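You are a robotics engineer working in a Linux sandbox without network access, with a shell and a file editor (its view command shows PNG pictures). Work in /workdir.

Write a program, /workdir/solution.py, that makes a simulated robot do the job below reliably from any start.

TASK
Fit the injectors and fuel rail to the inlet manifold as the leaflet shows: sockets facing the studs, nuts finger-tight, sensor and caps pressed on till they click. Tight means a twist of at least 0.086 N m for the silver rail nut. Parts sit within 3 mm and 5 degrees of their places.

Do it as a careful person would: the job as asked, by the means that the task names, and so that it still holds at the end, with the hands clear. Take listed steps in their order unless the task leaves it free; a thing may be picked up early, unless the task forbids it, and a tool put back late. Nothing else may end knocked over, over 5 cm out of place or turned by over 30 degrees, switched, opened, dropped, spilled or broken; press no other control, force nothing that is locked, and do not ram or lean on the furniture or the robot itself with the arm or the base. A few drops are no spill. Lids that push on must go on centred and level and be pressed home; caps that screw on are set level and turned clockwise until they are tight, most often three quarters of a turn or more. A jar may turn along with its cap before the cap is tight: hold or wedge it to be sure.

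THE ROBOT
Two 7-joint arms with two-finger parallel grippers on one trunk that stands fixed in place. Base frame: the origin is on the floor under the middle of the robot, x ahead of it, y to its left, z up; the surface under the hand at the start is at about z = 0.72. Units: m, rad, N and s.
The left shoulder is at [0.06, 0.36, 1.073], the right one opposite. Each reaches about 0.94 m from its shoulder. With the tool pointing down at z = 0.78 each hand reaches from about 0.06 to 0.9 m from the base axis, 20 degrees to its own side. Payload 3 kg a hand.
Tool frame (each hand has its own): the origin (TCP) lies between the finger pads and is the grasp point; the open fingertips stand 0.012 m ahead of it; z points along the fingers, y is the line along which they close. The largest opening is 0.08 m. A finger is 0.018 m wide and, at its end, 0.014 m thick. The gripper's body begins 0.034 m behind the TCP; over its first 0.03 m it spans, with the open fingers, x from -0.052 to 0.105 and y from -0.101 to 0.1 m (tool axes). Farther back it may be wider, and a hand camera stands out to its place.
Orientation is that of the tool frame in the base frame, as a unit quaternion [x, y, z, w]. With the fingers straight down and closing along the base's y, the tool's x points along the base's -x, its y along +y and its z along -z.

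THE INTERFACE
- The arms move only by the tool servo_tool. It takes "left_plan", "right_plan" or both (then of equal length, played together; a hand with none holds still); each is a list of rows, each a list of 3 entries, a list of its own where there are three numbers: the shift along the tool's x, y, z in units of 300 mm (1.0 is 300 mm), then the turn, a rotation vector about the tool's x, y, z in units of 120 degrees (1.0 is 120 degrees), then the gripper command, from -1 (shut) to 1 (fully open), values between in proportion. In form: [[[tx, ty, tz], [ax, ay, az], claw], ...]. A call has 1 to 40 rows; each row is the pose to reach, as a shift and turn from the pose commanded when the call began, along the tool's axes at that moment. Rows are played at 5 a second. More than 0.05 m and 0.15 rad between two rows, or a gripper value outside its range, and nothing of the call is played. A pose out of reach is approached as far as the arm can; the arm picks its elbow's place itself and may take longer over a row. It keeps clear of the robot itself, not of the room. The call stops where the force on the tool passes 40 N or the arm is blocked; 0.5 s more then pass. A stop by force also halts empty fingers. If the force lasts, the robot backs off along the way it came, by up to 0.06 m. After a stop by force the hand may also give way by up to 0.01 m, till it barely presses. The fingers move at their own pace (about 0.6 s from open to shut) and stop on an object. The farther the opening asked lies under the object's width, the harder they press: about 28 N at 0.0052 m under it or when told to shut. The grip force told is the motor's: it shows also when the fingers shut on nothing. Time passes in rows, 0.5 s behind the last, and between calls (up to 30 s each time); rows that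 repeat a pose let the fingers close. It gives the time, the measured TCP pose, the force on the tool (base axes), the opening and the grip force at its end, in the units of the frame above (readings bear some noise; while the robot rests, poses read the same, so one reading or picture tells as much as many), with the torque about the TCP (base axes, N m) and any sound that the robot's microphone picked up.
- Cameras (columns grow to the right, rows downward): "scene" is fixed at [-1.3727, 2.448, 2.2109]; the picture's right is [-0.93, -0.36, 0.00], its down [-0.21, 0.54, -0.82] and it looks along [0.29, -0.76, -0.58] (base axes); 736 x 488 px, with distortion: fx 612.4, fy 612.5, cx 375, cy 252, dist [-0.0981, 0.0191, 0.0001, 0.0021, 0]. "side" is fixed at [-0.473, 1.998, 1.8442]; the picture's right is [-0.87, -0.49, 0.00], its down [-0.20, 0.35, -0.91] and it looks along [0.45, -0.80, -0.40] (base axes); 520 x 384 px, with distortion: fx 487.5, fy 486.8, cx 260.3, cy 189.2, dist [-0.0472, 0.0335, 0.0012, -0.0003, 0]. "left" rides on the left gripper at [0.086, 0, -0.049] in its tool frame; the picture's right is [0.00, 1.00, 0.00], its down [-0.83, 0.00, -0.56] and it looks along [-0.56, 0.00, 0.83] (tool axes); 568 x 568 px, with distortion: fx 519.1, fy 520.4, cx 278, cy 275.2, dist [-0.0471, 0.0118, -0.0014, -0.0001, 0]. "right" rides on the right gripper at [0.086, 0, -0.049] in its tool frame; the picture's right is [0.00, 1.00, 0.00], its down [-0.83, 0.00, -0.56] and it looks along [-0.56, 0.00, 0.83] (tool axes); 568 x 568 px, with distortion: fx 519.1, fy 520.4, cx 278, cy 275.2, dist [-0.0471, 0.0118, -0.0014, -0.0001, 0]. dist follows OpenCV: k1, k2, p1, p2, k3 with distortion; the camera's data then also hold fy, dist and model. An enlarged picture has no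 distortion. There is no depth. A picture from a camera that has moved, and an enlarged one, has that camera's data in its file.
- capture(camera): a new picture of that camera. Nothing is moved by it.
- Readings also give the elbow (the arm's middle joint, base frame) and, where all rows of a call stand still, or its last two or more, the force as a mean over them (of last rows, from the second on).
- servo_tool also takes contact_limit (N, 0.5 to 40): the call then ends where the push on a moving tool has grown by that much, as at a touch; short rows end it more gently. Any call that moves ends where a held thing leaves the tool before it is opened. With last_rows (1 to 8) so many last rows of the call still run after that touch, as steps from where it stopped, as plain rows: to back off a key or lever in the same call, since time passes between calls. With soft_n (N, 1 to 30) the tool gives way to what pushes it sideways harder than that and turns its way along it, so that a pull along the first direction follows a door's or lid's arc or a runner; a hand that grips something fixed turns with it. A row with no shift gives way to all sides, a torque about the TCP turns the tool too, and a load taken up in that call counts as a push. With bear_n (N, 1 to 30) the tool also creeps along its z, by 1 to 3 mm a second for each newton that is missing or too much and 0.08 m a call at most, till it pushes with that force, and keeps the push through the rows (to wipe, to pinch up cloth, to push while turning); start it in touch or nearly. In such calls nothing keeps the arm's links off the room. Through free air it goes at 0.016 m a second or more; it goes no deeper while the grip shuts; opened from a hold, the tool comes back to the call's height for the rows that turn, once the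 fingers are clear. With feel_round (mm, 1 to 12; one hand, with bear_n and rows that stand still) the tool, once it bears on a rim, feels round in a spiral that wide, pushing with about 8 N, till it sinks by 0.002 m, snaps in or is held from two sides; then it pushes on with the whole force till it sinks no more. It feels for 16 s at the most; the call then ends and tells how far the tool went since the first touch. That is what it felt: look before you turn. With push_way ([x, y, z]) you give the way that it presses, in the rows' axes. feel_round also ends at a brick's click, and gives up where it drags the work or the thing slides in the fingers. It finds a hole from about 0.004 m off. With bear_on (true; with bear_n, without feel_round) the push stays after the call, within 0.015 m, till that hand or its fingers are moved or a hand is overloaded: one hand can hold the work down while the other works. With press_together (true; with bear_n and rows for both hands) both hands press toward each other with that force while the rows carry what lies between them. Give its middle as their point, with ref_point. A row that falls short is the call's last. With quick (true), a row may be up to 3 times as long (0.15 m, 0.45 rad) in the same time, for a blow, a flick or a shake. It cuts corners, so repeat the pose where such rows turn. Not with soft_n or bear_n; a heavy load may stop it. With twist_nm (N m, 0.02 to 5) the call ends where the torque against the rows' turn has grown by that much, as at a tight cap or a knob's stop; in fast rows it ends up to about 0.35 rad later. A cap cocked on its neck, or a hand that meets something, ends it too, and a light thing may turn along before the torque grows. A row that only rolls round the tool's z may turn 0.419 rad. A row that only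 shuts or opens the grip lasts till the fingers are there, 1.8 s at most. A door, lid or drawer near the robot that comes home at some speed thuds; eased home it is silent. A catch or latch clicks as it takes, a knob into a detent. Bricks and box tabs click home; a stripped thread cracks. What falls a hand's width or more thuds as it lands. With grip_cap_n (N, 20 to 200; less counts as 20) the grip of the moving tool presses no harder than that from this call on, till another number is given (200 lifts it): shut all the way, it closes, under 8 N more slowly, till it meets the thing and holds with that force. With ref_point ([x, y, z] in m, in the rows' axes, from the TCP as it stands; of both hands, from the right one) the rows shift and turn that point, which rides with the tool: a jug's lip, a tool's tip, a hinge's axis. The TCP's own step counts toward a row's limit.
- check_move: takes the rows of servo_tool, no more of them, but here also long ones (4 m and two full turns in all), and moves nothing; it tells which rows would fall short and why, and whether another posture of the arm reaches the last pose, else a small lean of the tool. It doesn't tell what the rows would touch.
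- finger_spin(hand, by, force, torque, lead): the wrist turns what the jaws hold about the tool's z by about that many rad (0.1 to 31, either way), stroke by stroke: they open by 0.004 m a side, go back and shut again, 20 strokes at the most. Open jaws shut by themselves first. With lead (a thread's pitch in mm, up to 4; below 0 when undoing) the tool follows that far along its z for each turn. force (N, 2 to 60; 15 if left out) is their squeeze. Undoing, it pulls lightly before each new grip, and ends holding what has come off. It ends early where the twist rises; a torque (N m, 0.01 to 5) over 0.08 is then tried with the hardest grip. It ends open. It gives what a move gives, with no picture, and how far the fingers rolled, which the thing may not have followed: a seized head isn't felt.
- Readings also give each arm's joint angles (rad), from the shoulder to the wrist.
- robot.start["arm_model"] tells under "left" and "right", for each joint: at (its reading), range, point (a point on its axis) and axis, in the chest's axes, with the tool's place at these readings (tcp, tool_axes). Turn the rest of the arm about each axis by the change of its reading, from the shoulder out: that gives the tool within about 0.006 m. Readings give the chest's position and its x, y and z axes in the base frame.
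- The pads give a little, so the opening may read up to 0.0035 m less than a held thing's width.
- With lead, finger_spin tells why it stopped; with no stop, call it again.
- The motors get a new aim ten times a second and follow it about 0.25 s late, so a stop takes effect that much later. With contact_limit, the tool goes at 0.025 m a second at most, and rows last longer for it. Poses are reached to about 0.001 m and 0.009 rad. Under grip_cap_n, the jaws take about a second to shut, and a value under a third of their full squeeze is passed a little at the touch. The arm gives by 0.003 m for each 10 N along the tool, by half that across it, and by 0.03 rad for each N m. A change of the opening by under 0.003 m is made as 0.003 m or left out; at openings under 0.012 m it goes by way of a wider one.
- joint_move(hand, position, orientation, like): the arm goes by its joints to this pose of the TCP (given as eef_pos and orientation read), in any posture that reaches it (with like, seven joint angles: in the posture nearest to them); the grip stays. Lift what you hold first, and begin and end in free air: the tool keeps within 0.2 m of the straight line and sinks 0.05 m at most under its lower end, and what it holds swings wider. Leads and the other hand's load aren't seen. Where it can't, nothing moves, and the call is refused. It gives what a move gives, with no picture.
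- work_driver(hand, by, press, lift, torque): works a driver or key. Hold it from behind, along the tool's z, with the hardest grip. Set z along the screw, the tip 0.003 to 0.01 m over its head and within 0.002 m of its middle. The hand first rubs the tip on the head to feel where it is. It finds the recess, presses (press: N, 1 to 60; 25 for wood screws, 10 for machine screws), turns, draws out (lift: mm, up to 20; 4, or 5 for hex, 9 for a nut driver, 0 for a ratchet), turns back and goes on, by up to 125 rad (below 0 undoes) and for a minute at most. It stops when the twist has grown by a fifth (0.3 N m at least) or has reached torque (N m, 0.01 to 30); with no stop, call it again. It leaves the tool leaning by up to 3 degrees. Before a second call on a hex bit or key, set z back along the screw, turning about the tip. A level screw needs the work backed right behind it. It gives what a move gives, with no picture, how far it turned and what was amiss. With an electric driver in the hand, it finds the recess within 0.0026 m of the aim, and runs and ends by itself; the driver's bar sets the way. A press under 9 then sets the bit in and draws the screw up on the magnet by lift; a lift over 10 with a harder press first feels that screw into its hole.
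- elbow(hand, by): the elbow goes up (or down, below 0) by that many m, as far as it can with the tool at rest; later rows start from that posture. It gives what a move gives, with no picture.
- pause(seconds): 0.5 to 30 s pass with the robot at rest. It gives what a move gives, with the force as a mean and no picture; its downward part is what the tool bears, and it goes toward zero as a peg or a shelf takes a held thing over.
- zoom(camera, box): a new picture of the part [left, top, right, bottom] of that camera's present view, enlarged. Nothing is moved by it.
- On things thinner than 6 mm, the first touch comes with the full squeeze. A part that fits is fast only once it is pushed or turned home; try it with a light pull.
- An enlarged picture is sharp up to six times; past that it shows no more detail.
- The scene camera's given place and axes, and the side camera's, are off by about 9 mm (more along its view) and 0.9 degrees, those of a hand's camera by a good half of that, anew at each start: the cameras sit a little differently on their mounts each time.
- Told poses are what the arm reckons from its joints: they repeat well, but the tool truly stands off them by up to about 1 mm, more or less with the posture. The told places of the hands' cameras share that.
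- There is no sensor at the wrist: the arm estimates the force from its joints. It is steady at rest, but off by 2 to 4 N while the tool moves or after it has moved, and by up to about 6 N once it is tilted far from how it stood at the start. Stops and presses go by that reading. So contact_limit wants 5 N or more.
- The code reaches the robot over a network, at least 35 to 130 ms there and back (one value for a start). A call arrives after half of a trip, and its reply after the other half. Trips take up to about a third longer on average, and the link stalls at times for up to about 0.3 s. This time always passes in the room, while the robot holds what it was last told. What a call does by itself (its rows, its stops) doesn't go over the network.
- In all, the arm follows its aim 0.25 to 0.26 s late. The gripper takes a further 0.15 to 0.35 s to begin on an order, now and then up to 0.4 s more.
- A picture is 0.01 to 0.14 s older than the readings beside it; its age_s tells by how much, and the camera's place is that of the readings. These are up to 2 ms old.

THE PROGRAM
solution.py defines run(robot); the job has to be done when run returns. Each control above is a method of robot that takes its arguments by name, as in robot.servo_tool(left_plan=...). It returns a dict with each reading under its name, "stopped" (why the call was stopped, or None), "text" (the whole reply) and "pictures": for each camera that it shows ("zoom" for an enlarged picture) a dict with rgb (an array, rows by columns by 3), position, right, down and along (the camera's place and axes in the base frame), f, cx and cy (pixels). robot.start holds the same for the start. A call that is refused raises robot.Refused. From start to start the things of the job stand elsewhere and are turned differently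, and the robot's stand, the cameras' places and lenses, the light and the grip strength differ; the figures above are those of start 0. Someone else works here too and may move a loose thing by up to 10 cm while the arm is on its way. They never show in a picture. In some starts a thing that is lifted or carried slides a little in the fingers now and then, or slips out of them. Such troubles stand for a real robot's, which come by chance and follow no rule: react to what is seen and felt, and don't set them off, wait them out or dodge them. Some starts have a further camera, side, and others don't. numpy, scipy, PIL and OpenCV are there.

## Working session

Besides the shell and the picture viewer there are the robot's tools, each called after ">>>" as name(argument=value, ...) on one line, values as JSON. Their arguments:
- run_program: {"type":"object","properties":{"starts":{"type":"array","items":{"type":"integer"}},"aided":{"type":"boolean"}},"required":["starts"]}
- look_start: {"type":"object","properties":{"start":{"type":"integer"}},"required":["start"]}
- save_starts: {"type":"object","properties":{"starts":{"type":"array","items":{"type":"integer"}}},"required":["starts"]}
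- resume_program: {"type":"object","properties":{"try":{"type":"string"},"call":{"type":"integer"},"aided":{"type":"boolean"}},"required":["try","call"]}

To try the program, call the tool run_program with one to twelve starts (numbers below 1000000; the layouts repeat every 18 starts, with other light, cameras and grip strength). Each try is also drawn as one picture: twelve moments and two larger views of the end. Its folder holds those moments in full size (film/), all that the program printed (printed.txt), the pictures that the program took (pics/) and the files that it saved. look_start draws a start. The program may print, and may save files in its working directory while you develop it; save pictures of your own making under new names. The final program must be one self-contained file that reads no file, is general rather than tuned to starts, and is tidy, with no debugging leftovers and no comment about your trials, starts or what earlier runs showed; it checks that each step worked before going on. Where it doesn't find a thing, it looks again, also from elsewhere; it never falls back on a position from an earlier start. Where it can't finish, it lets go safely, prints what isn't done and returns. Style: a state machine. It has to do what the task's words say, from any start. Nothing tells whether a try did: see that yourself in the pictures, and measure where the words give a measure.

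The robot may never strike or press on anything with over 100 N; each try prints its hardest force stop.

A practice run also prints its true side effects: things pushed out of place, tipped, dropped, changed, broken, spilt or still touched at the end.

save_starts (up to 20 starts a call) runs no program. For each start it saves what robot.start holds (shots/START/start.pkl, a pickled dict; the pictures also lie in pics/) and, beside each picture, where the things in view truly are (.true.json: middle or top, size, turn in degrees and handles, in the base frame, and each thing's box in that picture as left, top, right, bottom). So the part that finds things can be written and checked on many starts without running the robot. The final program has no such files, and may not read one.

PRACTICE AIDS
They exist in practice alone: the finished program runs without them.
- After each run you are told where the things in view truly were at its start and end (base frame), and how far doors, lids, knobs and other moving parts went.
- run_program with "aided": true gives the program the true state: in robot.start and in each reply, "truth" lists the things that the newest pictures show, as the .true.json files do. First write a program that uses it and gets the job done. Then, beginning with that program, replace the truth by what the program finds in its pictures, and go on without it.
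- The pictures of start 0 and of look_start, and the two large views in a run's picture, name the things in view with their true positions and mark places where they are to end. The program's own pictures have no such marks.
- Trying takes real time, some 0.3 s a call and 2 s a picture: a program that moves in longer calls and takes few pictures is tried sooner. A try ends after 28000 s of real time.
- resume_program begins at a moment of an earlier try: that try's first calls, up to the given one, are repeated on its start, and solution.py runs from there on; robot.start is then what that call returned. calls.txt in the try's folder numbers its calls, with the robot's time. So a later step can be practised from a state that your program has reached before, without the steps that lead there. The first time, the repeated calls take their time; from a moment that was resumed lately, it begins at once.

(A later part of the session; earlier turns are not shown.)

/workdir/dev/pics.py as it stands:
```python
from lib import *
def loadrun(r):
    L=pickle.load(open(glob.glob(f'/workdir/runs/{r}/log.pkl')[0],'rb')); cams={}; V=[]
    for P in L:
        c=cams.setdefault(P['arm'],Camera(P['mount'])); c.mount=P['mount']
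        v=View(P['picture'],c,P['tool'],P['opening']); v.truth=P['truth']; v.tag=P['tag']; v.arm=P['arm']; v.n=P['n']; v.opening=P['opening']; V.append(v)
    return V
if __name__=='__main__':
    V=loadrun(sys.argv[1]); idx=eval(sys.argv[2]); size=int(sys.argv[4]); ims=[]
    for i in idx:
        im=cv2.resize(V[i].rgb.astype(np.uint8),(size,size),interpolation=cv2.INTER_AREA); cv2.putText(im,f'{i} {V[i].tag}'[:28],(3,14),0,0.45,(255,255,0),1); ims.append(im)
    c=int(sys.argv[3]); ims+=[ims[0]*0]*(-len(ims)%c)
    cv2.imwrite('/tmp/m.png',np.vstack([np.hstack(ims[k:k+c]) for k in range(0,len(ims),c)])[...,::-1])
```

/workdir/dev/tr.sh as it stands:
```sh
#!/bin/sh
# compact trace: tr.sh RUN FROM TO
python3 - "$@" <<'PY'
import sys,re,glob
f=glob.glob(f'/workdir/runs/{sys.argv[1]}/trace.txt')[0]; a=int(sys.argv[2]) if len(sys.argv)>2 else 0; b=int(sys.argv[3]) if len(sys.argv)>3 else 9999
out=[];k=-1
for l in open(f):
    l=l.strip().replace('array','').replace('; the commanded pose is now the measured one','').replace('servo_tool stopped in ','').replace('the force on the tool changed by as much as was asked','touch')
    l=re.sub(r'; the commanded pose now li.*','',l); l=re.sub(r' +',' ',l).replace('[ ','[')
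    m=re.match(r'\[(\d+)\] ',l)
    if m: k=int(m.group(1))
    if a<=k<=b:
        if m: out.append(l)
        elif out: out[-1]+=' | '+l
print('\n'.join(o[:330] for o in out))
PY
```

```bash
cd /workdir && cat src/f_plan.py
```

```text
# ---------------------------------------------------------------------------------------------
# Grips, and the route of a part to its seat
# ---------------------------------------------------------------------------------------------

@dataclass(eq=False)
class Seat:
    """A place in the manifold's frame where a part goes straight down by some way till it is home (mm)."""
    kind: Kind
    spot: tuple
    height: float
    way: float
    final: bool = True
    part: Part = None
    effort: int = 0         # how many states have been spent on it
    redone: int = 0

    def home(self, bench):
        return bench.manifold @ shift(*np.array([*self.spot, self.height]) * MM)

    def targets(self, bench):
        """The poses that the part may have in it."""
        return self.home(bench) @ spins(12 if not self.final else ROUND if self.kind.symmetry > 1 else 1)

    def covers(self, other):
        """Whether a part in it sits on one in another seat."""
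        return (self.kind, other.kind) in ((RAIL, INJECTOR), (RAIL, SPACER), (NUT, RAIL)) or (
            (self.kind, other.kind) == (INJECTOR, SEAL) and self.spot == other.spot)

    @property
    def shape(self):
        return MANIFOLD if self.final else RACK if self.kind is INJECTOR else BLOCK

    @property
    def sunk(self):
        """How much of the part ends up inside a hole."""
        return self.way * MM if self.kind in (SEAL, INJECTOR, SENSOR) else 0.0


def leaflet_seats():
    return ([Seat(SEAL, spot, 56.5, 4) for spot in BOSSES] + [Seat(INJECTOR, spot, 44.5, 24) for spot in BOSSES]
            + [Seat(SPACER, spot, 109, 46) for spot in STUDS] + [Seat(RAIL, (0, 0), 115, 16)]
            + [Seat(NUT, spot, 143, 12) for spot in STUDS]
            + [Seat(RED_CAP, VALVE, 143, 12), Seat(YELLOW_CAP, NIPPLE, 72, 12), Seat(SENSOR, PORT, 67.5, 13)])


HOLDERS = [Seat(INJECTOR, spot, 6, 24, False) for spot in RACK_HOLES] + [Seat(SENSOR, BLOCK_HOLE, 7, 13, False)]

# Where the pads may bear (mm): across a width, between two heights on the z of a frame in the part.
Hold = namedtuple('Hold', 'width low high levels azimuths breadth toll frame', defaults=[(0,), (0,), 0, np.eye(4)])
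ACROSS = [middle + by for middle in (90, 270) for by in (-45, -30, -20, -12, -6, 0, 6, 12, 20, 30, 45)] + [0, 180]
HOLDS = {
    SEAL: [Hold(19, 0.5, 11.5, (6, 9, 11.5, 14.5, 16))],
    SPACER: [Hold(17, 0.5, 29.5, (10, 17, 23, 28))],
    NUT: [Hold(13, 2, 11, (6.5, 9, 12, 14), breadth=(-3, 3)), Hold(16.5, 0.5, 10.5, (-1, 1, 3, 5.5, 8, 11), (90,), toll=3)],
    RED_CAP: [Hold(15, 0.5, 16.5, (2, 5, 8, 11, 14, 17, 20))],
    YELLOW_CAP: [Hold(15, 0.5, 16.5, (2, 5, 8, 11, 14, 17, 20))],
    INJECTOR: [Hold(17, 24, 66.5, (28, 33, 38), ACROSS), Hold(17, 24, 66.5, (56, 62), (0, 180)),
               Hold(30.5, 51, 61.5, (56, 59), (90, 270), frame=shift(-6.75 * MM)),
               Hold(9.1, 2, 24, (13,), ACROSS, toll=2), Hold(11.4, 67, 78, (77,), ACROSS, toll=2),
               Hold(11.8, 9, 21, (17, 20, 23), (90, 270), (-5, 0, 5), 1, shift(z=56.2 * MM) @ turn(-90 * DEG * EY))],
    SENSOR: [Hold(21.8, 15, 27, (15, 18, 21, 24, 27, 30), (0, 180), (-6, 0, 6)),
             Hold(37.9, 17.5, 26.5, (16, 19, 22, 25, 28), (90, 270), (-5, 0, 5), frame=shift(-7 * MM))],
    RAIL: [Hold(18.8, 13, 26, (21, 24), (90, 270), (-8, 0, 8), abs(y) / 40, shift(y=y * MM)) for y in (0, -12, 12)]
          + [Hold(21, 0.5, 10, (2, 4), (0, 180), toll=4)]
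          + [Hold(20, 20, 50, (38, 44), (0, 180), toll=4, frame=shift(0, y * MM, 26 * MM) @ turn(-90 * DEG * EY)) for _, y in STUDS],
}
TILTS = np.array([0, 12, 24, 36, 48, 63, 70, 80, 90, 105, 120, 135, 155, 180]) * DEG
BACK_OFF = 0.06
ROLL = 0.56             # how steeply the line that the fingers close along may slope
Grips = namedtuple('Grips', 'tools widths costs depths')
Hop = namedtuple('Hop', 'arm part grip width opening pick lift target seat cost rough', defaults=[False])


@cache
def grips_of(kind):
    """The ways to hold a part: the tool's pose in its frame, the width, the cost and the fingers' lowest point."""
    found = []
    for width, low, high, levels, azimuths, breadth, toll, frame in HOLDS[kind]:
        lines = np.array([(u, 0, z) for u in breadth for z in np.arange(low, high, 0.25)]) * MM
        for tilt, level, bite in itertools.product([*TILTS, *-TILTS[1:-1]], levels, (9, 6.5, 4.5, 3, *[0] * (len(breadth) > 2))):
            T = shift(z=level * MM) @ turn(tilt * EY) @ DOWN @ shift(z=(bite - 12) * MM)
            u, _, z = apply(inverse(T), lines).T / MM
            inside = np.minimum(9 - np.abs(u), 8.5 - np.abs(z - 3.5))
            length = 0.25 * (inside > 0.8).sum() / len(breadth)
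            if length > 2.5 and inside.max() > 2.2 and (bite == 9 or abs(math.sin(tilt)) > 0.7):
                cost = (4.5 / length) ** 2 + (2.6 / inside.max()) ** 2 + 0.25 * abs(math.sin(tilt)) + toll
                found += [(frame @ turn(azimuth * DEG * EZ) @ T, width * MM, cost) for azimuth in azimuths]
    tools, widths, costs = map(np.array, zip(*found))
    free = HAND_FIELD.least(tools, kind.shape.skin) > 3.5 * MM
    for back in (0, 12 * MM, 24 * MM):
        points = spread_out(tools @ shift(z=-back), finger_points(widths + 5 * MM))
        free &= distance(kind.shape.solids, points.reshape(-1, 3)).reshape(len(tools), -1).min(1) > (0.3 if kind is NUT else 1.8) * MM
    return Grips(tools[free], widths[free], costs[free], spread_out(tools[free], FINGER.corners)[..., 2].min(1))


def pinches(tools, points):
    """What it costs to close the pads on a body's points from some tool poses; the poses centred on it; its widths."""
    x, y, z = np.moveaxis((points[None] - tools[:, None, :3, 3]).astype(np.float32) @ tools[:, :3, :3].astype(np.float32), -1, 0)
    inside = np.minimum(9 * MM - np.abs(x), 8.5 * MM - np.abs(z - 3.5 * MM))

    def bounds(where):
        return np.where(where, y, -1).max(1), np.where(where, y, 1).min(1)
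    (high, low), (high_in, low_in) = bounds(inside > 0), bounds(inside > 3 * MM)
    most, least = bounds((np.abs(x) < 11 * MM) & (z < 13 * MM))
    touches = [(inside > 0) & (np.abs(y - side[:, None]) < 0.6 * MM) for side in (high, low)]
    a, b = (np.stack([(x * touch).sum(1), (z * touch).sum(1)], 1) / (touch.sum(1)[:, None] + 1e-9) for touch in touches)
    width = np.maximum(high - low, 1 * MM)
    cost = ((high - low - high_in + low_in) / (1.2 * MM)) ** 2 + (norm(a - b) / width / 0.4) ** 2
    cost += ((most - least - width) / (2 * MM)) ** 2 + norm(tools[:, :3, 3] - points.mean(0)) / 0.05
    cost[(high_in - low_in < 6 * MM) | (most - least > 0.06)] = np.inf
    return cost, risen(tools, tools[:, :3, 1] * (most + least)[:, None] / 2), most - least


def risen(poses, by):
    poses = poses.copy()
    poses[:, :3, 3] += by
    return poses


def tightness(room, least, snug):
    """What it costs to have only so much room."""
    return np.where(room > least, (snug / np.maximum(room, 1e-6)) ** 2, np.inf)


def add_costs(cost, *tests):
    """Add to the costs what each test says of those that are still finite."""
    for test in tests:
        if len(left := np.flatnonzero(np.isfinite(cost))):
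            cost[left] += test(left)
    return cost


class Planner:
    """Finds the next hop of a part: to its seat if a grip allows, else to a holder or a free spot first."""

    def __init__(self, bench, arms, part, shunned=()):
        self.bench, self.arms, self.part, self.kind = bench, arms, part, part.kind
        self.room, self.grips = Room(bench, part), grips_of(part.kind)
        self.shunned, self.exits = shunned, {}

    def upright(self, poses):
        """For each pose of the part and each grip, whether the hand comes from above and clears the bench."""
        rows = np.einsum('pj,gjk->pgk', poses[:, 2], self.grips.tools)
        possible = (np.abs(rows[..., 1]) < ROLL) & (rows[..., 2] < -0.15)
        low = np.minimum((rows[possible, :3] @ HAND.corners.T).min(1) - 3 * MM, (rows[possible, :3] @ FINGER.corners.T).min(1))
        possible[possible] = low + rows[possible, 3] > self.bench.height + 0.5 * MM
        return possible

    def blocked(self, tools, openings, way):
        """Infinite where the hand can't move by a way, else zero."""
        cost = np.zeros(len(tools))
        for share in (0.3, 1.0):
            there = risen(tools, share * way)
            add_costs(cost, lambda k: np.where(self.room.body(there[k]) > 2 * MM, 0, np.inf),
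                      lambda k: np.where(self.room.fingers(there[k], openings[k], floor=2) > 1.2 * MM, 0, np.inf))
        return cost

    def narrowness(self, tools, openings):
        """The cost of the hand's standing in poses, and of backing out of them."""
        return add_costs(np.zeros(len(tools)), lambda k: tightness(self.room.body(tools[k]), 2 * MM, 5.5 * MM),
                         lambda k: tightness(self.room.fingers(tools[k], openings[k], floor=2), 1.2 * MM, 2 * MM),
                         lambda k: self.blocked(tools[k], openings[k], -tools[k, :3, 2] * BACK_OFF))

    def fits(self, arm, tool, width):
        """Whether the hand can stand in a pose at all."""
        tools = tool[None]
        return self.room.hand(tools, width)[0] > 0 and np.isfinite(self.effort(arm, tools)[0])

    def effort(self, arm, tools):
        """What it costs an arm to stand in poses and to back out of them."""
        postures, strain = arm.chain.solve(tools)
        backed, arrived = arm.chain.pursue(postures, tools @ shift(z=-BACK_OFF), 3)
        across = np.maximum(-arm.side * tools[:, 1, 3] - 0.15, 0)
        clear = self.room.links(arm.chain.forward(postures)[2]) > 0
        folded = np.maximum(backed[:, 3] - 2.58, 0) / 0.1
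        return np.where(arrived & clear, strain + 8 * across + folded ** 2, np.inf)

    def shyness(self, tools):
        """A cost for each time that a pose like one of these has failed."""
        cost = np.zeros(len(tools))
        for failed in self.shunned:
            away, alike = norm(tools[:, :3, 3] - failed[:3, 3]), np.einsum('nij,ij->nj', tools[:, :3, :3], failed[:3, :3])
            cost += 2 * (away < 12 * MM) * (alike.sum(1) > 2.9) + 0.7 * (away < 40 * MM) * (alike[:, 2] > 0.97)
        return cost

    def ways_out(self, T):
        """The ways to draw the part out from among the things round it, steepest first."""
        if T.tobytes() not in self.exits:
            ways = [EZ] + [apply(spin @ turn(slant * DEG * EY), EZ) for slant in (20, 38, 55) for spin in spins(8)]
            free = (way for way in ways if self.room.around(risen(np.array([T] * 4), np.outer((8, 16, 26, 40), way) * MM),
                                                            self.kind.shape.skin).min() > -1.5 * MM)
            first = next(free, EZ)
            self.exits[T.tobytes()] = [0.04 * way for way in (first, *itertools.islice(free, 0 if first is EZ else 3))]
        return self.exits[T.tobytes()]

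    def picks(self, T, tools, widths, standing):
        """The costs of taking the part with some tool poses, with the openings to come with and the ways to lift it."""
        openings = widths + 5 * MM
        cost = self.narrowness(tools, openings) + 3 * np.abs(tools[:, 2, 1]) + 1.5
        least = self.room.fingers(tools, openings, floor=9)
        for margin, relief in ((8 * MM, 1.0), (14 * MM, 0.5)):
            wider = (self.room.fingers(tools, widths + margin, floor=9) > np.minimum(least - 0.1 * MM, margin / 3)) & (openings > widths + margin / 2)
            openings, cost = np.where(wider, widths + margin, openings), cost - relief * wider
        lifts, stuck = np.zeros((len(tools), 3)), np.isfinite(cost)
        for way in [0.04 * EZ] if standing else self.ways_out(T):
            free = np.isfinite(add_costs(np.where(stuck, 0, np.inf), lambda k: self.blocked(tools[k], widths[k], way)))
            lifts[free], cost[free], stuck = way, cost[free] + 2 * (1 - unit(way)[2]), stuck & ~free
        lifts[stuck] = -tools[stuck, :3, 2] * 0.05
        cost[stuck] += np.inf if standing else 1.0
        return cost + self.shyness(tools), openings, lifts

    def placings(self, arm, tools, widths, seat, cost):
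        """The costs of bringing the part down and letting go of it with some tool poses, added to those given."""
        cost = cost + self.shyness(tools) + 3 * np.abs(tools[:, 2, 1]) * (seat is None)
        return add_costs(cost, lambda k: self.effort(arm, tools[k]),
                         lambda k: self.narrowness(tools[k], widths[k] + 6 * MM),
                         lambda k: self.blocked(tools[k], widths[k], EZ * ((seat.way if seat else 0) + 25) * MM))

    def hops(self, T, standing, targets, seat, bound):
        """The best hops from a pose to some others that cost less than a bound, cheapest first."""
        grips, poses, best = self.grips, self.kind.likenesses(T), {}
        can_pick, can_place = self.upright(poses), self.upright(targets)
        static = grips.costs + np.where(can_pick.any(0) & can_place.any(0), 0, np.inf)
        if seat:
            static[grips.depths < seat.sunk + 1.2 * MM] = np.inf
        if seat and seat.final:
            static += (5 if self.kind is not NUT else 1e4) * (1 + grips.tools[:, 2, 2])
        order = np.argsort(static)[:(static < bound).sum()]
        size = max(4, 400 // max(len(poses), len(targets)))
        for chunk in (order[first:first + size] for first in range(0, len(order), size)):
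            if static[chunk[0]] + 0.8 > min([bound] + [hop.cost for hop in best.values()]):
                break
            p, g = np.nonzero(can_pick[:, chunk])
            taking = poses[p] @ grips.tools[chunk[g]]
            base, openings, lifts = self.picks(T, taking, grips.widths[chunk[g]], standing)
            for arm in self.arms:
                turning = norm(rotation_vector(inverse(arm.tool) @ taking))
                cost = add_costs(base + static[chunk[g]] + 0.15 * turning, lambda k: self.effort(arm, taking[k]))
                taken = {g[k]: k for k in np.argsort(cost)[:(cost < bound).sum()][::-1]}
                t, h = np.nonzero(can_place[:, chunk] & np.isin(np.arange(len(chunk)), list(taken)))
                placing, widths = targets[t] @ grips.tools[chunk[h]], grips.widths[chunk[h]]
                total = self.placings(arm, placing, widths, seat, np.array([cost[taken[k]] for k in h]))
                for k in np.flatnonzero(total < bound):
                    j = taken[h[k]]
                    hop = Hop(arm, self.part, grips.tools[chunk[h[k]]], widths[k], openings[j], taking[j], lifts[j], targets[t[k]],
                              seat, total[k] + np.dot((1.5, 0.1), gap(taking[j], placing[k])))
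                    best[t[k]] = min(hop, best.get(t[k], hop), key=lambda hop: hop.cost)
        found = []
        for arm in dict.fromkeys(hop.arm for hop in best.values()):
            hops = [hop for hop in best.values() if hop.arm is arm]
            postures, _ = arm.chain.solve(np.array([tool for hop in hops for tool in (hop.pick, hop.target @ hop.grip)]))
            found += [hop._replace(cost=hop.cost + 0.1 * swept ** 2) for hop, swept in zip(hops, norm(postures[::2] - postures[1::2]))]
        return sorted(found, key=lambda hop: hop.cost)

    def free_spots(self):
        """Places on the bench with room all round: one near the part that some arm reaches, and one that all reach."""
        spots = np.array([(x, y, self.bench.height) for x in np.arange(0.39, 0.7, 0.03) for y in np.arange(-0.42, 0.61, 0.03)])
        room = distance(self.room.solids, spots + 0.01 * EZ, 0.3) - self.kind.shape.radius
        cost = 20 * np.maximum(0.07 - room, 0) + 3 * np.abs(spots[:, 0] - 0.54) + 2 * self.bench.hazard(spots + 0.12 * EZ)
        cost += 100 * (room < 0.015)
        stretch = np.array([20 * np.maximum(norm(spots + 0.2 * EZ - arm.chain.points[0]) - 0.7, 0) for arm in self.arms])
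        near = spots[np.argmin(cost + stretch.min(0) + 2 * norm(spots - self.part.point))]
        middle = spots[np.argmin(cost + stretch.max(0) + 2 * np.abs(spots[:, 1]))]
        return [near, middle] if norm(near - middle) > 0.05 else [near]

    def stops(self, T, standing, spots):
        """Where the part may be put down on its way: sets of poses, each with its holder or None."""
        for holder in HOLDERS if not standing else ():
            above = risen(holder.home(self.bench)[None], 0.035 * EZ)
            if holder.kind is self.kind and self.room.around(above, self.kind.shape.skin)[0] > 4 * MM:
                yield holder.targets(self.bench), holder
        kind = self.kind
        turns = [norm(rotation_vector(kind.off_rest(T, rest))) for rest in kind.rests[:kind.steady]]
        for k, spot in itertools.product(np.argsort(turns), self.free_spots()) if spots else ():
            yield shift(*spot) @ kind.landings(kind.rests[k], kind.lean * DEG * (turns[k] > 1)), None

    def route(self, T, seat, standing=False, spots=1, bound=40):
        """The first hop of a cheap route from a pose to a seat, with the cost of the whole route; or None."""
        found = self.hops(T, standing, seat.targets(self.bench), seat, bound)[:1]
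        usual = 5.0 if self.kind in (INJECTOR, SENSOR) else 1.0
        for targets, holder in self.stops(T, standing, spots):
            ahead = 2.5 if holder else 4.0 + usual
            least = min([bound] + [hop.cost for hop in found])
            if least < ahead + (4.0 if holder else 3.0):
                continue
            for hop in self.hops(T, standing, targets, holder, least - ahead)[:3 if holder or self.kind.symmetry > 1 else 6]:
                toll = 1.5 if holder else 3.0
                there = hop.target if holder else self.kind.settled(hop.target, self.bench.height)
                if rest := self.route(there, seat, bool(holder), 0 if holder else spots - 1, least - hop.cost - toll):
                    found.append(hop._replace(cost=hop.cost + rest.cost + toll))
                    least = found[-1].cost
                    if rest.cost + toll < ahead + 2:
                        break
        return min(found, key=lambda hop: hop.cost, default=None)

    def onward(self, hop, seat):
        """For a part that is already held: the hop to a seat, if one is given and will do, or to a stop; or None."""
        options = [(seat.targets(self.bench), seat, 0)] if seat and not hop.rough else []
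        options += [(targets, holder, 5 if holder else 8) for targets, holder in self.stops(self.part.pose, hop.rough, 1)]
        as_held = resting(self.kind.shape, self.part.pose, self.kind.key)
        options += [(shift(*spot) @ spins(12) @ as_held, None, 12) for spot in self.free_spots()]
        found = []
        for targets, where, toll in options:
            tools = targets @ hop.grip
            possible = (np.abs(tools[:, 2, 1]) < ROLL) & (tools[:, 2, 2] < (-0.99 if where and self.kind is NUT else -0.1))
            cost = toll + 0.15 * norm(rotation_vector(inverse(hop.arm.tool) @ tools))
            cost = self.placings(hop.arm, tools, np.full(len(tools), hop.width), where, np.where(possible, cost, np.inf))
            found += [hop._replace(target=T, seat=where, cost=c) for T, c in zip(targets, cost) if np.isfinite(c)]
        return min(found, key=lambda hop: hop.cost, default=None)

    def pinch_costs(self, tools, points):
        """The costs of pinches that need not be neat, which fall steadily toward poses that have room."""
        def shortage(room, wanted):
            return (np.maximum(wanted - room, 0) / (1.5 * MM)) ** 2
        cost, tools, widths = map(np.concatenate, zip(*(pinches(some, points) for some in np.array_split(tools, len(tools) // 200 + 1))))
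        add_costs(cost, lambda k: shortage(self.room.fingers(tools[k], widths[k] + 5 * MM, floor=1.5), 3.5 * MM),
                  lambda k: shortage(np.minimum(self.room.body(tools[k]), HAND_FIELD.least(tools[k], points[::8])), 6 * MM),
                  lambda k: shortage(self.room.body(tools[k] @ shift(z=-0.02)), 5 * MM) + self.shyness(tools[k]))
        near = np.flatnonzero(cost < 20)
        cost[cost >= 20] += 20
        if len(near):
            cost[near] += np.minimum.reduce([self.effort(arm, tools[near]) for arm in self.arms] + [np.full(len(near), 20)])
        return cost, tools, widths

    def extraction(self, start=None):
        """A hop to a free spot, with any pinch that there is room for, near a given one or anywhere; or None."""
        T, random = self.part.pose, np.random.default_rng(len(self.shunned))
        points = apply(T, self.kind.shape.surface(1.5 * MM, 2.5 * MM))
        if start is None:
            tools = DOWN @ spins(360)[random.integers(360, size=12000)]
            tools = jittered(risen(tools, random.choice(points, len(tools)) + 3 * MM * EZ), 3 * MM, (0.25, 0.45, 0), random)
        else:
            tools = jittered(np.array([start] * 300), 1 * MM, 0.03, random)
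        cost, tools, widths = self.pinch_costs(tools, points)
        cost, tools, widths = (values[np.argsort(cost)[:40]] for values in (cost, tools, widths))
        for scale in np.geomspace(1 if start is None else 0.4, 0.15, 14):
            tries = self.pinch_costs(jittered(np.repeat(tools, 15, 0), 1.5 * MM * scale, 0.08 * scale, random), points)
            best = tries[0].reshape(-1, 15).argmin(1) + 15 * np.arange(len(tools))
            better = tries[0][best] < cost
            cost[better], tools[better], widths[better] = (values[best][better] for values in tries)
        extra, openings, lifts = self.picks(T, tools, widths, False)
        cost += extra
        for k in np.argsort(cost)[:(cost < 30).sum()]:
            efforts = {arm: self.effort(arm, tools[k:k + 1])[0] for arm in self.arms}
            for arm in sorted(self.arms, key=efforts.get):
                hop = Hop(arm, self.part, inverse(T) @ tools[k], widths[k], openings[k], tools[k], lifts[k], None, None, 0, True)
                if np.isfinite(efforts[arm]) and (hop := self.onward(hop, None)):
                    return hop._replace(cost=cost[k])
        return None
```

```bash
cd /workdir && dev/tr.sh 022_start73 | cut -c1-260 | tail -75
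```

```text
[121] t922 c319 p77 check | near_seat 1 rail nut (([0.2, 0.2, 0.2]), ([-0.1, -0.1, -15.3]))
[122] t922 c320 p78 choose | r rail nut at [-42 -330 7] -> SEAT c2.4 th0 pick0 tip3 w13+14
[123] t922 c320 p78 approach | refit (([0.8, 0.4, 0.4]), '3 deg', 'sharp 0.73') | r rail nut at [-41 -330 7] -> SEAT c2.4 th0 pick0 tip3 w13+14
[124] t932 c323 p79 pick
[125] t941 c328 p79 carry | in_hand truth-guess [-0.4 0.4 0.7] truth-fit [-0. 0.3 0.1] tilt 1 fit 1 yaw 164.0 | slide [-0.3 -0.2 0.6] [0. 0.5 -0.1] drift [-0.2 -0.4 0.4] open 12.5
[126] t946 c330 p80 insert | 332 row 4 (right hand): touch; the commanded pose now l | left 7.5
[127] t949 c332 p80 tighten | 337 finger_spin the twist at the wrist rose to the torque asked for | 339 finger_spin the twist at the wrist rose to the torque asked for
[128] t1120 c339 p80 release
[129] t1122 c341 p80 check | near_seat 1 rail nut (([-0.1, -0.2, 0.5]), ([0.2, 0.1, -0.7]))
[130] t1122 c342 p81 choose | r red cap at [-47 206 8] -> SEAT c1.6 th0 pick0 tip5 w15+14
[131] t1122 c342 p81 approach | refit (([0.2, 0.5, 0.3]), '0 deg', 'sharp 0.50') | r red cap at [-46 207 9] -> SEAT c1.6 th0 pick0 tip5 w15+14
[132] t1126 c344 p82 pick
[133] t1136 c349 p82 carry | in_hand truth-guess [-0.1 -1.2 1.3] truth-fit [0.4 -1. 0.8] tilt 1 fit 2 yaw -96.0 | slide [-0.2 -0.2 0.5] [0. -1.9 0. ] drift [-0.6 0.2 0.4] open 14.3
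[134] t1142 c351 p83 insert | 353 row 6 (right hand): touch; the commanded pose now l | 354 servo_tool ['heard: snap'] | left -0.2
[135] t1150 c355 p83 release
[136] t1154 c358 p83 check | near_seat 1 red cap (([0.2, 0.1, 0.1]), ([-0.6, 0.7, 0. ]))
[137] t1154 c359 p84 choose | r yellow cap at [30 -411 9] -> SEAT c1.8 th12 pick12 tip8 w15+14
[138] t1154 c359 p84 approach | refit (([0.2, -0. , 0.1]), '39 deg', 'sharp 0.65') | r yellow cap at [31 -411 9] -> SEAT c1.8 th12 pick12 tip8 w15+14
[139] t1158 c361 p85 pick
[140] t1168 c366 p85 carry | in_hand truth-guess [0.2 0.3 1.2] truth-fit [-0.3 0.2 0.8] tilt 1 fit 1 yaw 139.0 | slide [0.6 -0.2 0.5] [0.6 -1.1 0.1] drift [-0.1 -0. 0.8] open 13.8
[141] t1171 c368 p86 insert | 370 row 6 (right hand): touch; the commanded pose now l | 371 servo_tool ['heard: snap'] | left -0.1
[142] t1178 c372 p86 release
[143] t1183 c375 p86 check | near_seat 1 yellow cap (([0.2, -0. , 0.6]), ([-0., 1., -0.]))
[144] t1183 c376 p87 choose | l air sensor at [-191 361 11] -> spot[0.48 0.35] c13.0 th120 pick30 tip27 w38+14 | cpu 7.4
[145] t1183 c376 p87 approach | refit (([-0.1, -1.1, -0.5]), '0 deg', 'sharp 0.53') | l air sensor at [-191 360 10] -> spot[0.48 0.35] c1.6 th120 pick30 tip27 w38+14
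[146] t1201 c379 p88 pick
[147] t1210 c384 p88 carry | in_hand truth-guess [-0.6 0.8 -10. ] truth-fit [-0.4 0.5 0.2] tilt 90 fit 94 yaw 121.0 | slide [4.6 -0.3 -9.6] [-0.1 3.7 -0.4] drift [0. 0. 0.] open 37.0
[148] t1213 c386 p89 replan | l air sensor at [-98 350 15] -> spot[0.48 0.35] c8.2 th124 pick30 tip26 w38+14
[149] t1213 c386 p89 carry | in_hand truth-guess [-0.3 0.4 -0.6] truth-fit [-0.4 -0.3 1. ] tilt 86 fit 88 yaw 89.0 | slide [1.8 0. -0.4] [-0.3 -1.8 -0.1] drift [0. 0. 0.] open 37.0
[150] t1215 c388 p90 put_down | 389 row 6 (left hand): touch
[151] t1218 c389 p90 release
[152] t1222 c392 p90 choose | l air sensor at [-98 350 11] -> holder(35, 405) c8.3 th63 pick27 tip24 w38+14
[153] t1222 c392 p90 approach | refit (([0.1, 0.9, 0.8]), '1 deg', 'sharp 0.69') | l air sensor at [-98 351 11] -> holder(35, 405) c3.8 th63 pick27 tip24 w38+14
[154] t1234 c396 p91 pick
[155] t1244 c401 p91 carry | 402 row 1 (left hand): the held thing left the tool | TROUBLE stopped in row 1 (left hand): the held thing left the tool
[156] t1245 c402 p91 recover
[157] t1248 c404 p92 search | missing {}
[158] t1253 c406 p93 choose
[159] t1253 c406 p93 review | near_seat 2 rail nut (([0.5, 0.2, -0.4]), ([1.3, -0.5, 43. ])) | near_seat 2 rail nut (([0.1, -0.1, 0. ]), ([1. , -0.5, -1.6])) | near_seat 2 red cap (([0.6, 0. , 0.2]), ([0.1, -0.9, -0. ])) | near_seat 2 yellow cap (([0.7, 0.2, 0
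[160] t1262 c418 p103 choose | l air sensor at [-94 354 11] -> holder(35, 405) c8.9 th63 pick27 tip24 w38+14
[161] t1262 c418 p103 approach | refit (([0. , 0.7, 0.8]), '1 deg', 'sharp 0.73') | l air sensor at [-94 354 11] -> holder(35, 405) c4.1 th63 pick27 tip24 w38+14
[162] t1273 c420 p104 pick
[163] t1282 c425 p104 carry | in_hand truth-guess [-0.9 1.1 -0.4] truth-fit [-0.7 0.9 1.9] tilt 2 fit 1 yaw 89.0 | slide [1.9 -0.2 -1. ] [0.4 0.8 -0.5] drift [-0.2 0.2 0.2] open 37.2
[164] t1288 c427 p105 insert | left -0.3
[165] t1291 c429 p105 release
[166] t1295 c432 p105 choose | l air sensor at [35 405 28] -> SEAT c3.0 th0 pick0 tip18 w22+14
[167] t1295 c432 p105 approach | refit (([0.8, 0.5, -0.3]), '1 deg', 'sharp 0.78') | l air sensor at [36 406 28] -> SEAT c2.8 th0 pick1 tip18 w22+14
[168] t1300 c434 p106 pick
[169] t1309 c439 p106 carry | 440 row 23 (left hand): the held thing left the tool | TROUBLE stopped in row 23 (left hand): the held thing left the tool
[170] t1315 c440 p106 recover
[171] t1318 c442 p107 search | missing {}
[172] t1318 c442 p107 choose
[173] t1318 c442 p107 review | near_seat 2 rail nut (([0.5, 0.2, 0.2]), ([1.2, -0.1, 43.7])) | near_seat 2 rail nut (([0. , -0.3, 0.4]), ([0.9, -0.8, 58.3])) | near_seat 2 red cap (([0.3, -0. , 0.6]), ([0. , -0.9, -0. ])) | near_seat 2 yellow cap (([0.4, 0.1, 
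[174] t1331 c454 p117 choose | l air sensor at [85 163 8] -> spot[0.48 0.23] c16.6 th155 pick25 tip23 w22+5
[175] t1331 c454 p117 approach | refit (([-0.3, -0.4, 0.5]), '0 deg', 'sharp 0.68') | l air sensor at [84 163 8] -> spot[0.48 0.23] c5.0 th155 pick25 tip23 w22+5
[176] t1342 c456 p118 pick
[177] t1351 c461 p118 carry | in_hand truth-guess [0.1 0.5 0.2] truth-fit [0.3 0. 0.9] tilt 108 fit 108 yaw -180.0 | slide [0.8 -0.2 -0.1] [-0.1 -0.2 0. ] drift [0. 0. 0.] open 21.5
[178] t1360 c463 p119 put_down | 464 row 6 (left hand): touch
[179] t1363 c464 p119 release
[180] t1367 c467 p119 choose | l air sensor at [-98 230 12] -> holder(35, 405) c8.9 th63 pick27 tip25 w22+14
[181] t1367 c467 p119 approach | refit (([0.1, 4.8, 0.7]), '0 deg', 'sharp 0.72') | l air sensor at [-98 235 12] -> holder(35, 405) c3.7 th63 pick27 tip25 w22+14
[182] t1378 c471 p120 pick
[183] t1387 c476 p120 carry | in_hand truth-guess [0. 0.6 1.8] truth-fit [0.1 0.3 2. ] tilt 0 fit 1 yaw 150.0 | slide [0.3 -0.2 0.1] [0.2 -0.2 -0.1] drift [-0.8 0.5 0. ] open 21.5
[184] t1392 c478 p121 insert | left -0.7
[185] t1396 c480 p121 release
[186] t1400 c483 p121 choose | l air sensor at [35 405 28] -> SEAT c3.4 th0 pick0 tip18 w22+14
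[187] t1400 c483 p121 approach | refit (([0.8, 1.8, -1. ]), '1 deg', 'sharp 0.78') | l air sensor at [36 407 27] -> SEAT c3.4 th0 pick0 tip18 w22+14
[188] t1403 c485 p122 pick | 490 row 5 (left hand): the held thing left the tool | TROUBLE the air sensor is caught
[189] t1412 c490 p122 recover
[190] t1414 c492 p123 search | missing {'air sensor': 1}
[191] t1507 c539 p144 choose
[192] t1507 c539 p144 review | near_seat 2 rail nut (([0.6, 0.4, 0.3]), ([0.9, 0. , 43.6])) | near_seat 2 rail nut (([0.2, -0.1, 0.4]), ([1.1, -0.4, -1.8])) | near_seat 2 red cap (([0.6, 0.2, 0.6]), ([-0.2, -1.1, -0. ])) | near_seat 2 yellow cap (([0.5, 0.2, 1
[193] t1517 c551 p154 choose
[194] t1517 c551 p154 search | missing {'air sensor': 1}
[195] t1603 c595 p172 give_up | END t 1607.7 real 1819
```

```bash
cd /workdir && cat dev/rs.py; cat dev/x_run.py; ls runs/022_start73 runs/022_start73/pics | head -30; ls runs/022_start73/pics | tail -5
```

```text
from pics import *
class R:
    def __init__(s,run):
        s.V=loadrun(run); s.S=pickle.load(open(glob.glob(f'/workdir/runs/{run}/snap.pkl')[0],'rb')); s.run=run
        s.n=int(glob.glob(f'/workdir/runs/{run}')[0].split('start')[1])
    def bench(s,k):
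        S=s.S[k]; B=Bench(); B.manifold,B.leaflet,B.outline,B.height=S['manifold'],S['leaflet'],S['outline'],S['height']
        B.parts=[Part(KINDS[p['kind']],p['pose'],[s.V[i] for i in p['views']],p['trust'],0,0,p['fitted'],p['standing'],p['inspected'],p['clicked']) for p in S['parts']]
        for v in s.V:
            c=S['cams'][v.arm=='right']
            if c: v.camera.mount,v.camera.cast=c[0],c[1]
        return B
    def job(s,k):
        S=s.S[k]
        class F:
            class Refused(Exception): pass
            start=pickle.load(open(f'/workdir/shots/{s.n%18}/start.pkl','rb'))
        F.start.update(S['reading'])
        job=Job(F); B=job.bench=s.bench(k)
        for st,i in zip(job.seats,S['seats']): st.part=None if i is None else B.parts[i]
        for a,c in zip(job.arms,S['cams']):
            a.camera=Camera(c[0]); a.camera.cast=c[1]; a.told_mount=c[2]
        job.arm=job.arms[S['arm']=='right']; job.views=None; job.home=S['home']
        job.held=None if S['held'] is None else B.parts[S['held']]
        job.seat=next((x for x in job.seats if x.part is None),None); h=S['hop']
        if h and h['part'] is not None: job.hop=Hop(**dict(h,arm=job.arms[h['arm']=='right'],part=B.parts[h['part']],seat=None if h['seat'] is None else (job.seats+HOLDERS)[h['seat']]))
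        return job
def truth_near(v,p):
    return min(v.truth,key=lambda t:norm(np.array(t['centre'])-p)) if v.truth else None
def show(ims,c,size=400):
    ims=[cv2.resize(i,(size,size),interpolation=cv2.INTER_AREA) for i in ims]; ims+=[ims[0]*0]*(-len(ims)%c)
    cv2.imwrite('/tmp/m.png',np.vstack([np.hstack(ims[k:k+c]) for k in range(0,len(ims),c)])[...,::-1])


import pickle,time,os,traceback
np.set_printoptions(precision=2,suppress=True,linewidth=200)
LOG=[]; SNAP=[]; TXT=open('texts.txt','w'); TR=open('trace.txt','w'); TAG=['']; NCALL=[0]; KEYS=set(); T0=time.time()
def note(*a):
    s=' '.join(str(x) for x in a); TR.write(s+'\n'); TR.flush(); TXT.write('## '+s+'\n')
_call=Link.call
def call(self,control,**a):
    try: r=_call(self,control,**a)
    except Trouble as e: note('   REFUSED',e); raise
    NCALL[0]+=1
    new=set(r)-KEYS
    if new: KEYS.update(new); TXT.write(f'KEYS {sorted(new)}\n')
    arm=a.get('hand') or a.get('camera') or ('left' if 'left_plan' in a else 'right'); other='right_' if arm=='left' else 'left_'
    txt='\n'.join(l for l in r['text'].split('\n') if not l.startswith(('chest','truth',other)) and '_elbow' not in l and 'joints allow' not in l)
    TXT.write(f"--- {NCALL[0]} {TAG[0]} {control} {({k:(len(v) if k.endswith('plan') else v) for k,v in a.items()})}\n{txt[:1500]}\n"); TXT.flush()
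    if r.get('stopped') or 'heard:' in r['text']: note('    ',NCALL[0],control,(r.get('stopped') or '')[:110],[l for l in r['text'].split('\n') if l.startswith('heard')] or '')
    self.last=r
    return r
Link.call=call
_look=Arm.look
def look(self,*a,**k):
    v=_look(self,*a,**k); r=self.link.last
    LOG.append(dict(picture=dict(r['pictures']['zoom']),arm=self.name,tag=TAG[0],tool=v.tool,mount=self.camera.mount,opening=self.opening,truth=r.get('truth'),n=NCALL[0]))
    v.n=len(LOG)-1; v.truth=r.get('truth')
    return v
Arm.look=look
def rel(job,p): return (apply(inverse(job.bench.manifold),p)*1e3).round().astype(int)
def snapshot(job,name):
    B=job.bench; h=job.hop
    SNAP.append(dict(state=name,call=NCALL[0],pics=len(LOG),manifold=B.manifold,leaflet=B.leaflet,outline=B.outline,height=B.height,
        parts=[dict(kind=KINDS.index(p.kind),pose=p.pose,views=[v.n for v in p.views],trust=p.trust,fitted=p.fitted,standing=p.standing,inspected=p.inspected,clicked=p.clicked) for p in B.parts],
        seats=[None if s.part not in B.parts else B.parts.index(s.part) for s in job.seats], arm=job.arm.name,
        cams=[None if a.camera is None else (a.camera.mount,a.camera.cast,a.told_mount) for a in job.arms],
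        reading={k:v for k,v in job.link.reading.items() if k not in ('pictures','text','truth')},
        held=B.parts.index(job.held) if job.held in B.parts else None, home=job.home,
        hop=None if h is None else dict(h._asdict(),arm=h.arm.name,part=B.parts.index(h.part) if h.part in B.parts else None,seat=None if h.seat is None else (job.seats+HOLDERS).index(h.seat))))
def describe(job):
    h=job.hop; G=h.grip
    where='SEAT' if h.seat and h.seat.final else 'holder%s'%(h.seat.spot,) if h.seat else 'spot%s'%(h.target[:2,3].round(2),)
    return f"{h.arm.name[0]} {h.part.kind.name} at {rel(job,h.part.point)} -> {where} c{h.cost:.1f} th{np.degrees(np.arccos(np.clip(-G[2,2],-1,1))):.0f} pick{np.degrees(np.arccos(np.clip(-h.pick[2,2],-1,1))):.0f} tip{apply(G,(0,0,.012))[2]*1e3:.0f} w{h.width*1e3:.0f}+{(h.opening-h.width)*1e3:.0f}"
def traced(name):
    f=getattr(Job,name)
    def g(self):
        TAG[0]=name; snapshot(self,name); t=time.process_time(); n=len(LOG); h=self.hop
        note(f"[{len(SNAP)-1}] t{self.link.reading['t']:.0f} c{NCALL[0]} p{n} {name}")
        try: nxt=f(self)
        except Trouble as e: note('    TROUBLE',e); raise
        except Exception: note('    CRASH',traceback.format_exc()); print('CRASH'); raise
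        if name in ('choose','approach','replan','extract') and self.hop is not h and self.hop is not None: note('    ',describe(self))
        if name=='carry' and h is not None: d=inverse(h.grip)@self.hop.grip; note('     slide',(d[:3,3]*1e3).round(1),(rotation_vector(d)/DEG).round(1),'drift',((self.home[:3,3]-(self.hop.target@self.hop.grip)[:3,3])*1e3).round(1),'open %.1f'%(self.arm.opening*1e3))
        if name=='insert': note('     left %.1f'%(self.height_left()*1e3))
        if name in('calibrate','search'): note('     missing',{k.name:self.bench.missing(k) for k in KINDS if self.bench.missing(k)})
        if time.process_time()-t>5: note('     cpu %.1f'%(time.process_time()-t))
        return nxt
    g.__name__=name; setattr(Job,name,g)
for _n in [n for n in ('survey calibrate search choose approach pick carry put_down insert tighten release check review recover finish give_up inspect extract shove clear replan set_aside retighten').split() if hasattr(Job,n)]: traced(_n)
_near=Bench.near_seat
def near(self,part,home,views):
    s=_near(self,part,home,views)
    note('     near_seat',len(views),part.kind.name,None if s is None else (((apply(s,part.kind.key)-apply(home,part.kind.key))*1e3).round(1),(rotation_vector(inverse(home)@s)/DEG).round(1)))
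    return s
Bench.near_seat=near
_refit=Bench.refit
def refit(self,part,views):
    s=_refit(self,part,views)
    note('     refit',None if s is None else (((s.point-part.point)*1e3).round(1),'%.0f deg'%(gap(s.pose,part.pose)[1]/DEG),'sharp %.2f'%s.sharp))
    return s
Bench.refit=refit
_inh=Bench.in_hand
def inh(self,part,view,w):
    T=_inh(self,part,view,w)
    if view.truth:
        c=apply(T,part.kind.shape.middle); t=min(view.truth,key=lambda t:norm(c-t['centre'])); R=view.tool[:3,:3]
        note('     in_hand truth-guess',((t['centre']-apply(part.pose,part.kind.shape.middle))*1e3).round(1),'truth-fit',((t['centre']-c)*1e3).round(1),'tilt',t['tilt'],'fit %.0f'%(angle(T[:3,2],EZ)/DEG),'yaw',t['yaw'])
    return T
Bench.in_hand=inh
def restore(job,S):
    B=job.bench; B.manifold,B.leaflet,B.outline,B.height=S['manifold'],S['leaflet'],S['outline'],S['height']
    B.parts=[Part(KINDS[p['kind']],p['pose'],[],p['trust'],0,0,p['fitted'],p['standing'],p['inspected'],p['clicked']) for p in S['parts']]
    for s,k in zip(job.seats,S['seats']): s.part=None if k is None else B.parts[k]
    for a,(m,c,t) in zip(job.arms,S['cams']): a.camera=Camera(m); a.camera.cast=c; a.told_mount=t
    job.arm=job.arms[S['arm']=='right']; job.views=None; job.home=S['home']
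    job.held=None if S['held'] is None else B.parts[S['held']]
    job.seat=next((s for s in job.seats if s.part is None),None)
    h=S['hop']
    if h and h['part'] is not None: job.hop=Hop(**dict(h,arm=job.arms[h['arm']=='right'],part=B.parts[h['part']],seat=None if h['seat'] is None else (job.seats+HOLDERS)[h['seat']]))
RESUME=None     # (run folder, snapshot number)
SETUP=None
def run(robot):
    job=Job(robot)
    try:
        if RESUME:
            S=pickle.load(open(f'/workdir/runs/{RESUME[0]}/snap.pkl','rb'))[RESUME[1]]; restore(job,S)
            if job.held is not None:
                job.arm.aim=job.hop.width-6*MM if job.held.kind is SEAL else 0
            job.survey=getattr(job,S['state'])
        if SETUP: SETUP(job)
        job.run()
    except Exception:
        note(traceback.format_exc()); raise
    finally:
        note('END t',job.link.reading['t'],'real %.0f'%(time.time()-T0)); snapshot(job,'end')
        pickle.dump(SNAP,open('snap.pkl','wb')); pickle.dump(LOG,open('log.pkl','wb'))
runs/022_start73:
calls.txt
film
film.png
log.pkl
pics
printed.txt
snap.pkl
solution.py
texts.txt
trace.txt

runs/022_start73/pics:
000_left.json
000_left.png
000_right.json
000_right.png
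000_scene.json
000_scene.png
000_side.json
000_side.png
003_zoom.json
003_zoom.png
006_zoom.json
006_zoom.png
008_zoom.json
008_zoom.png
010_zoom.json
010_zoom.png
014_zoom.json
648_zoom.png
650_zoom.json
650_zoom.png
652_zoom.json
652_zoom.png
```

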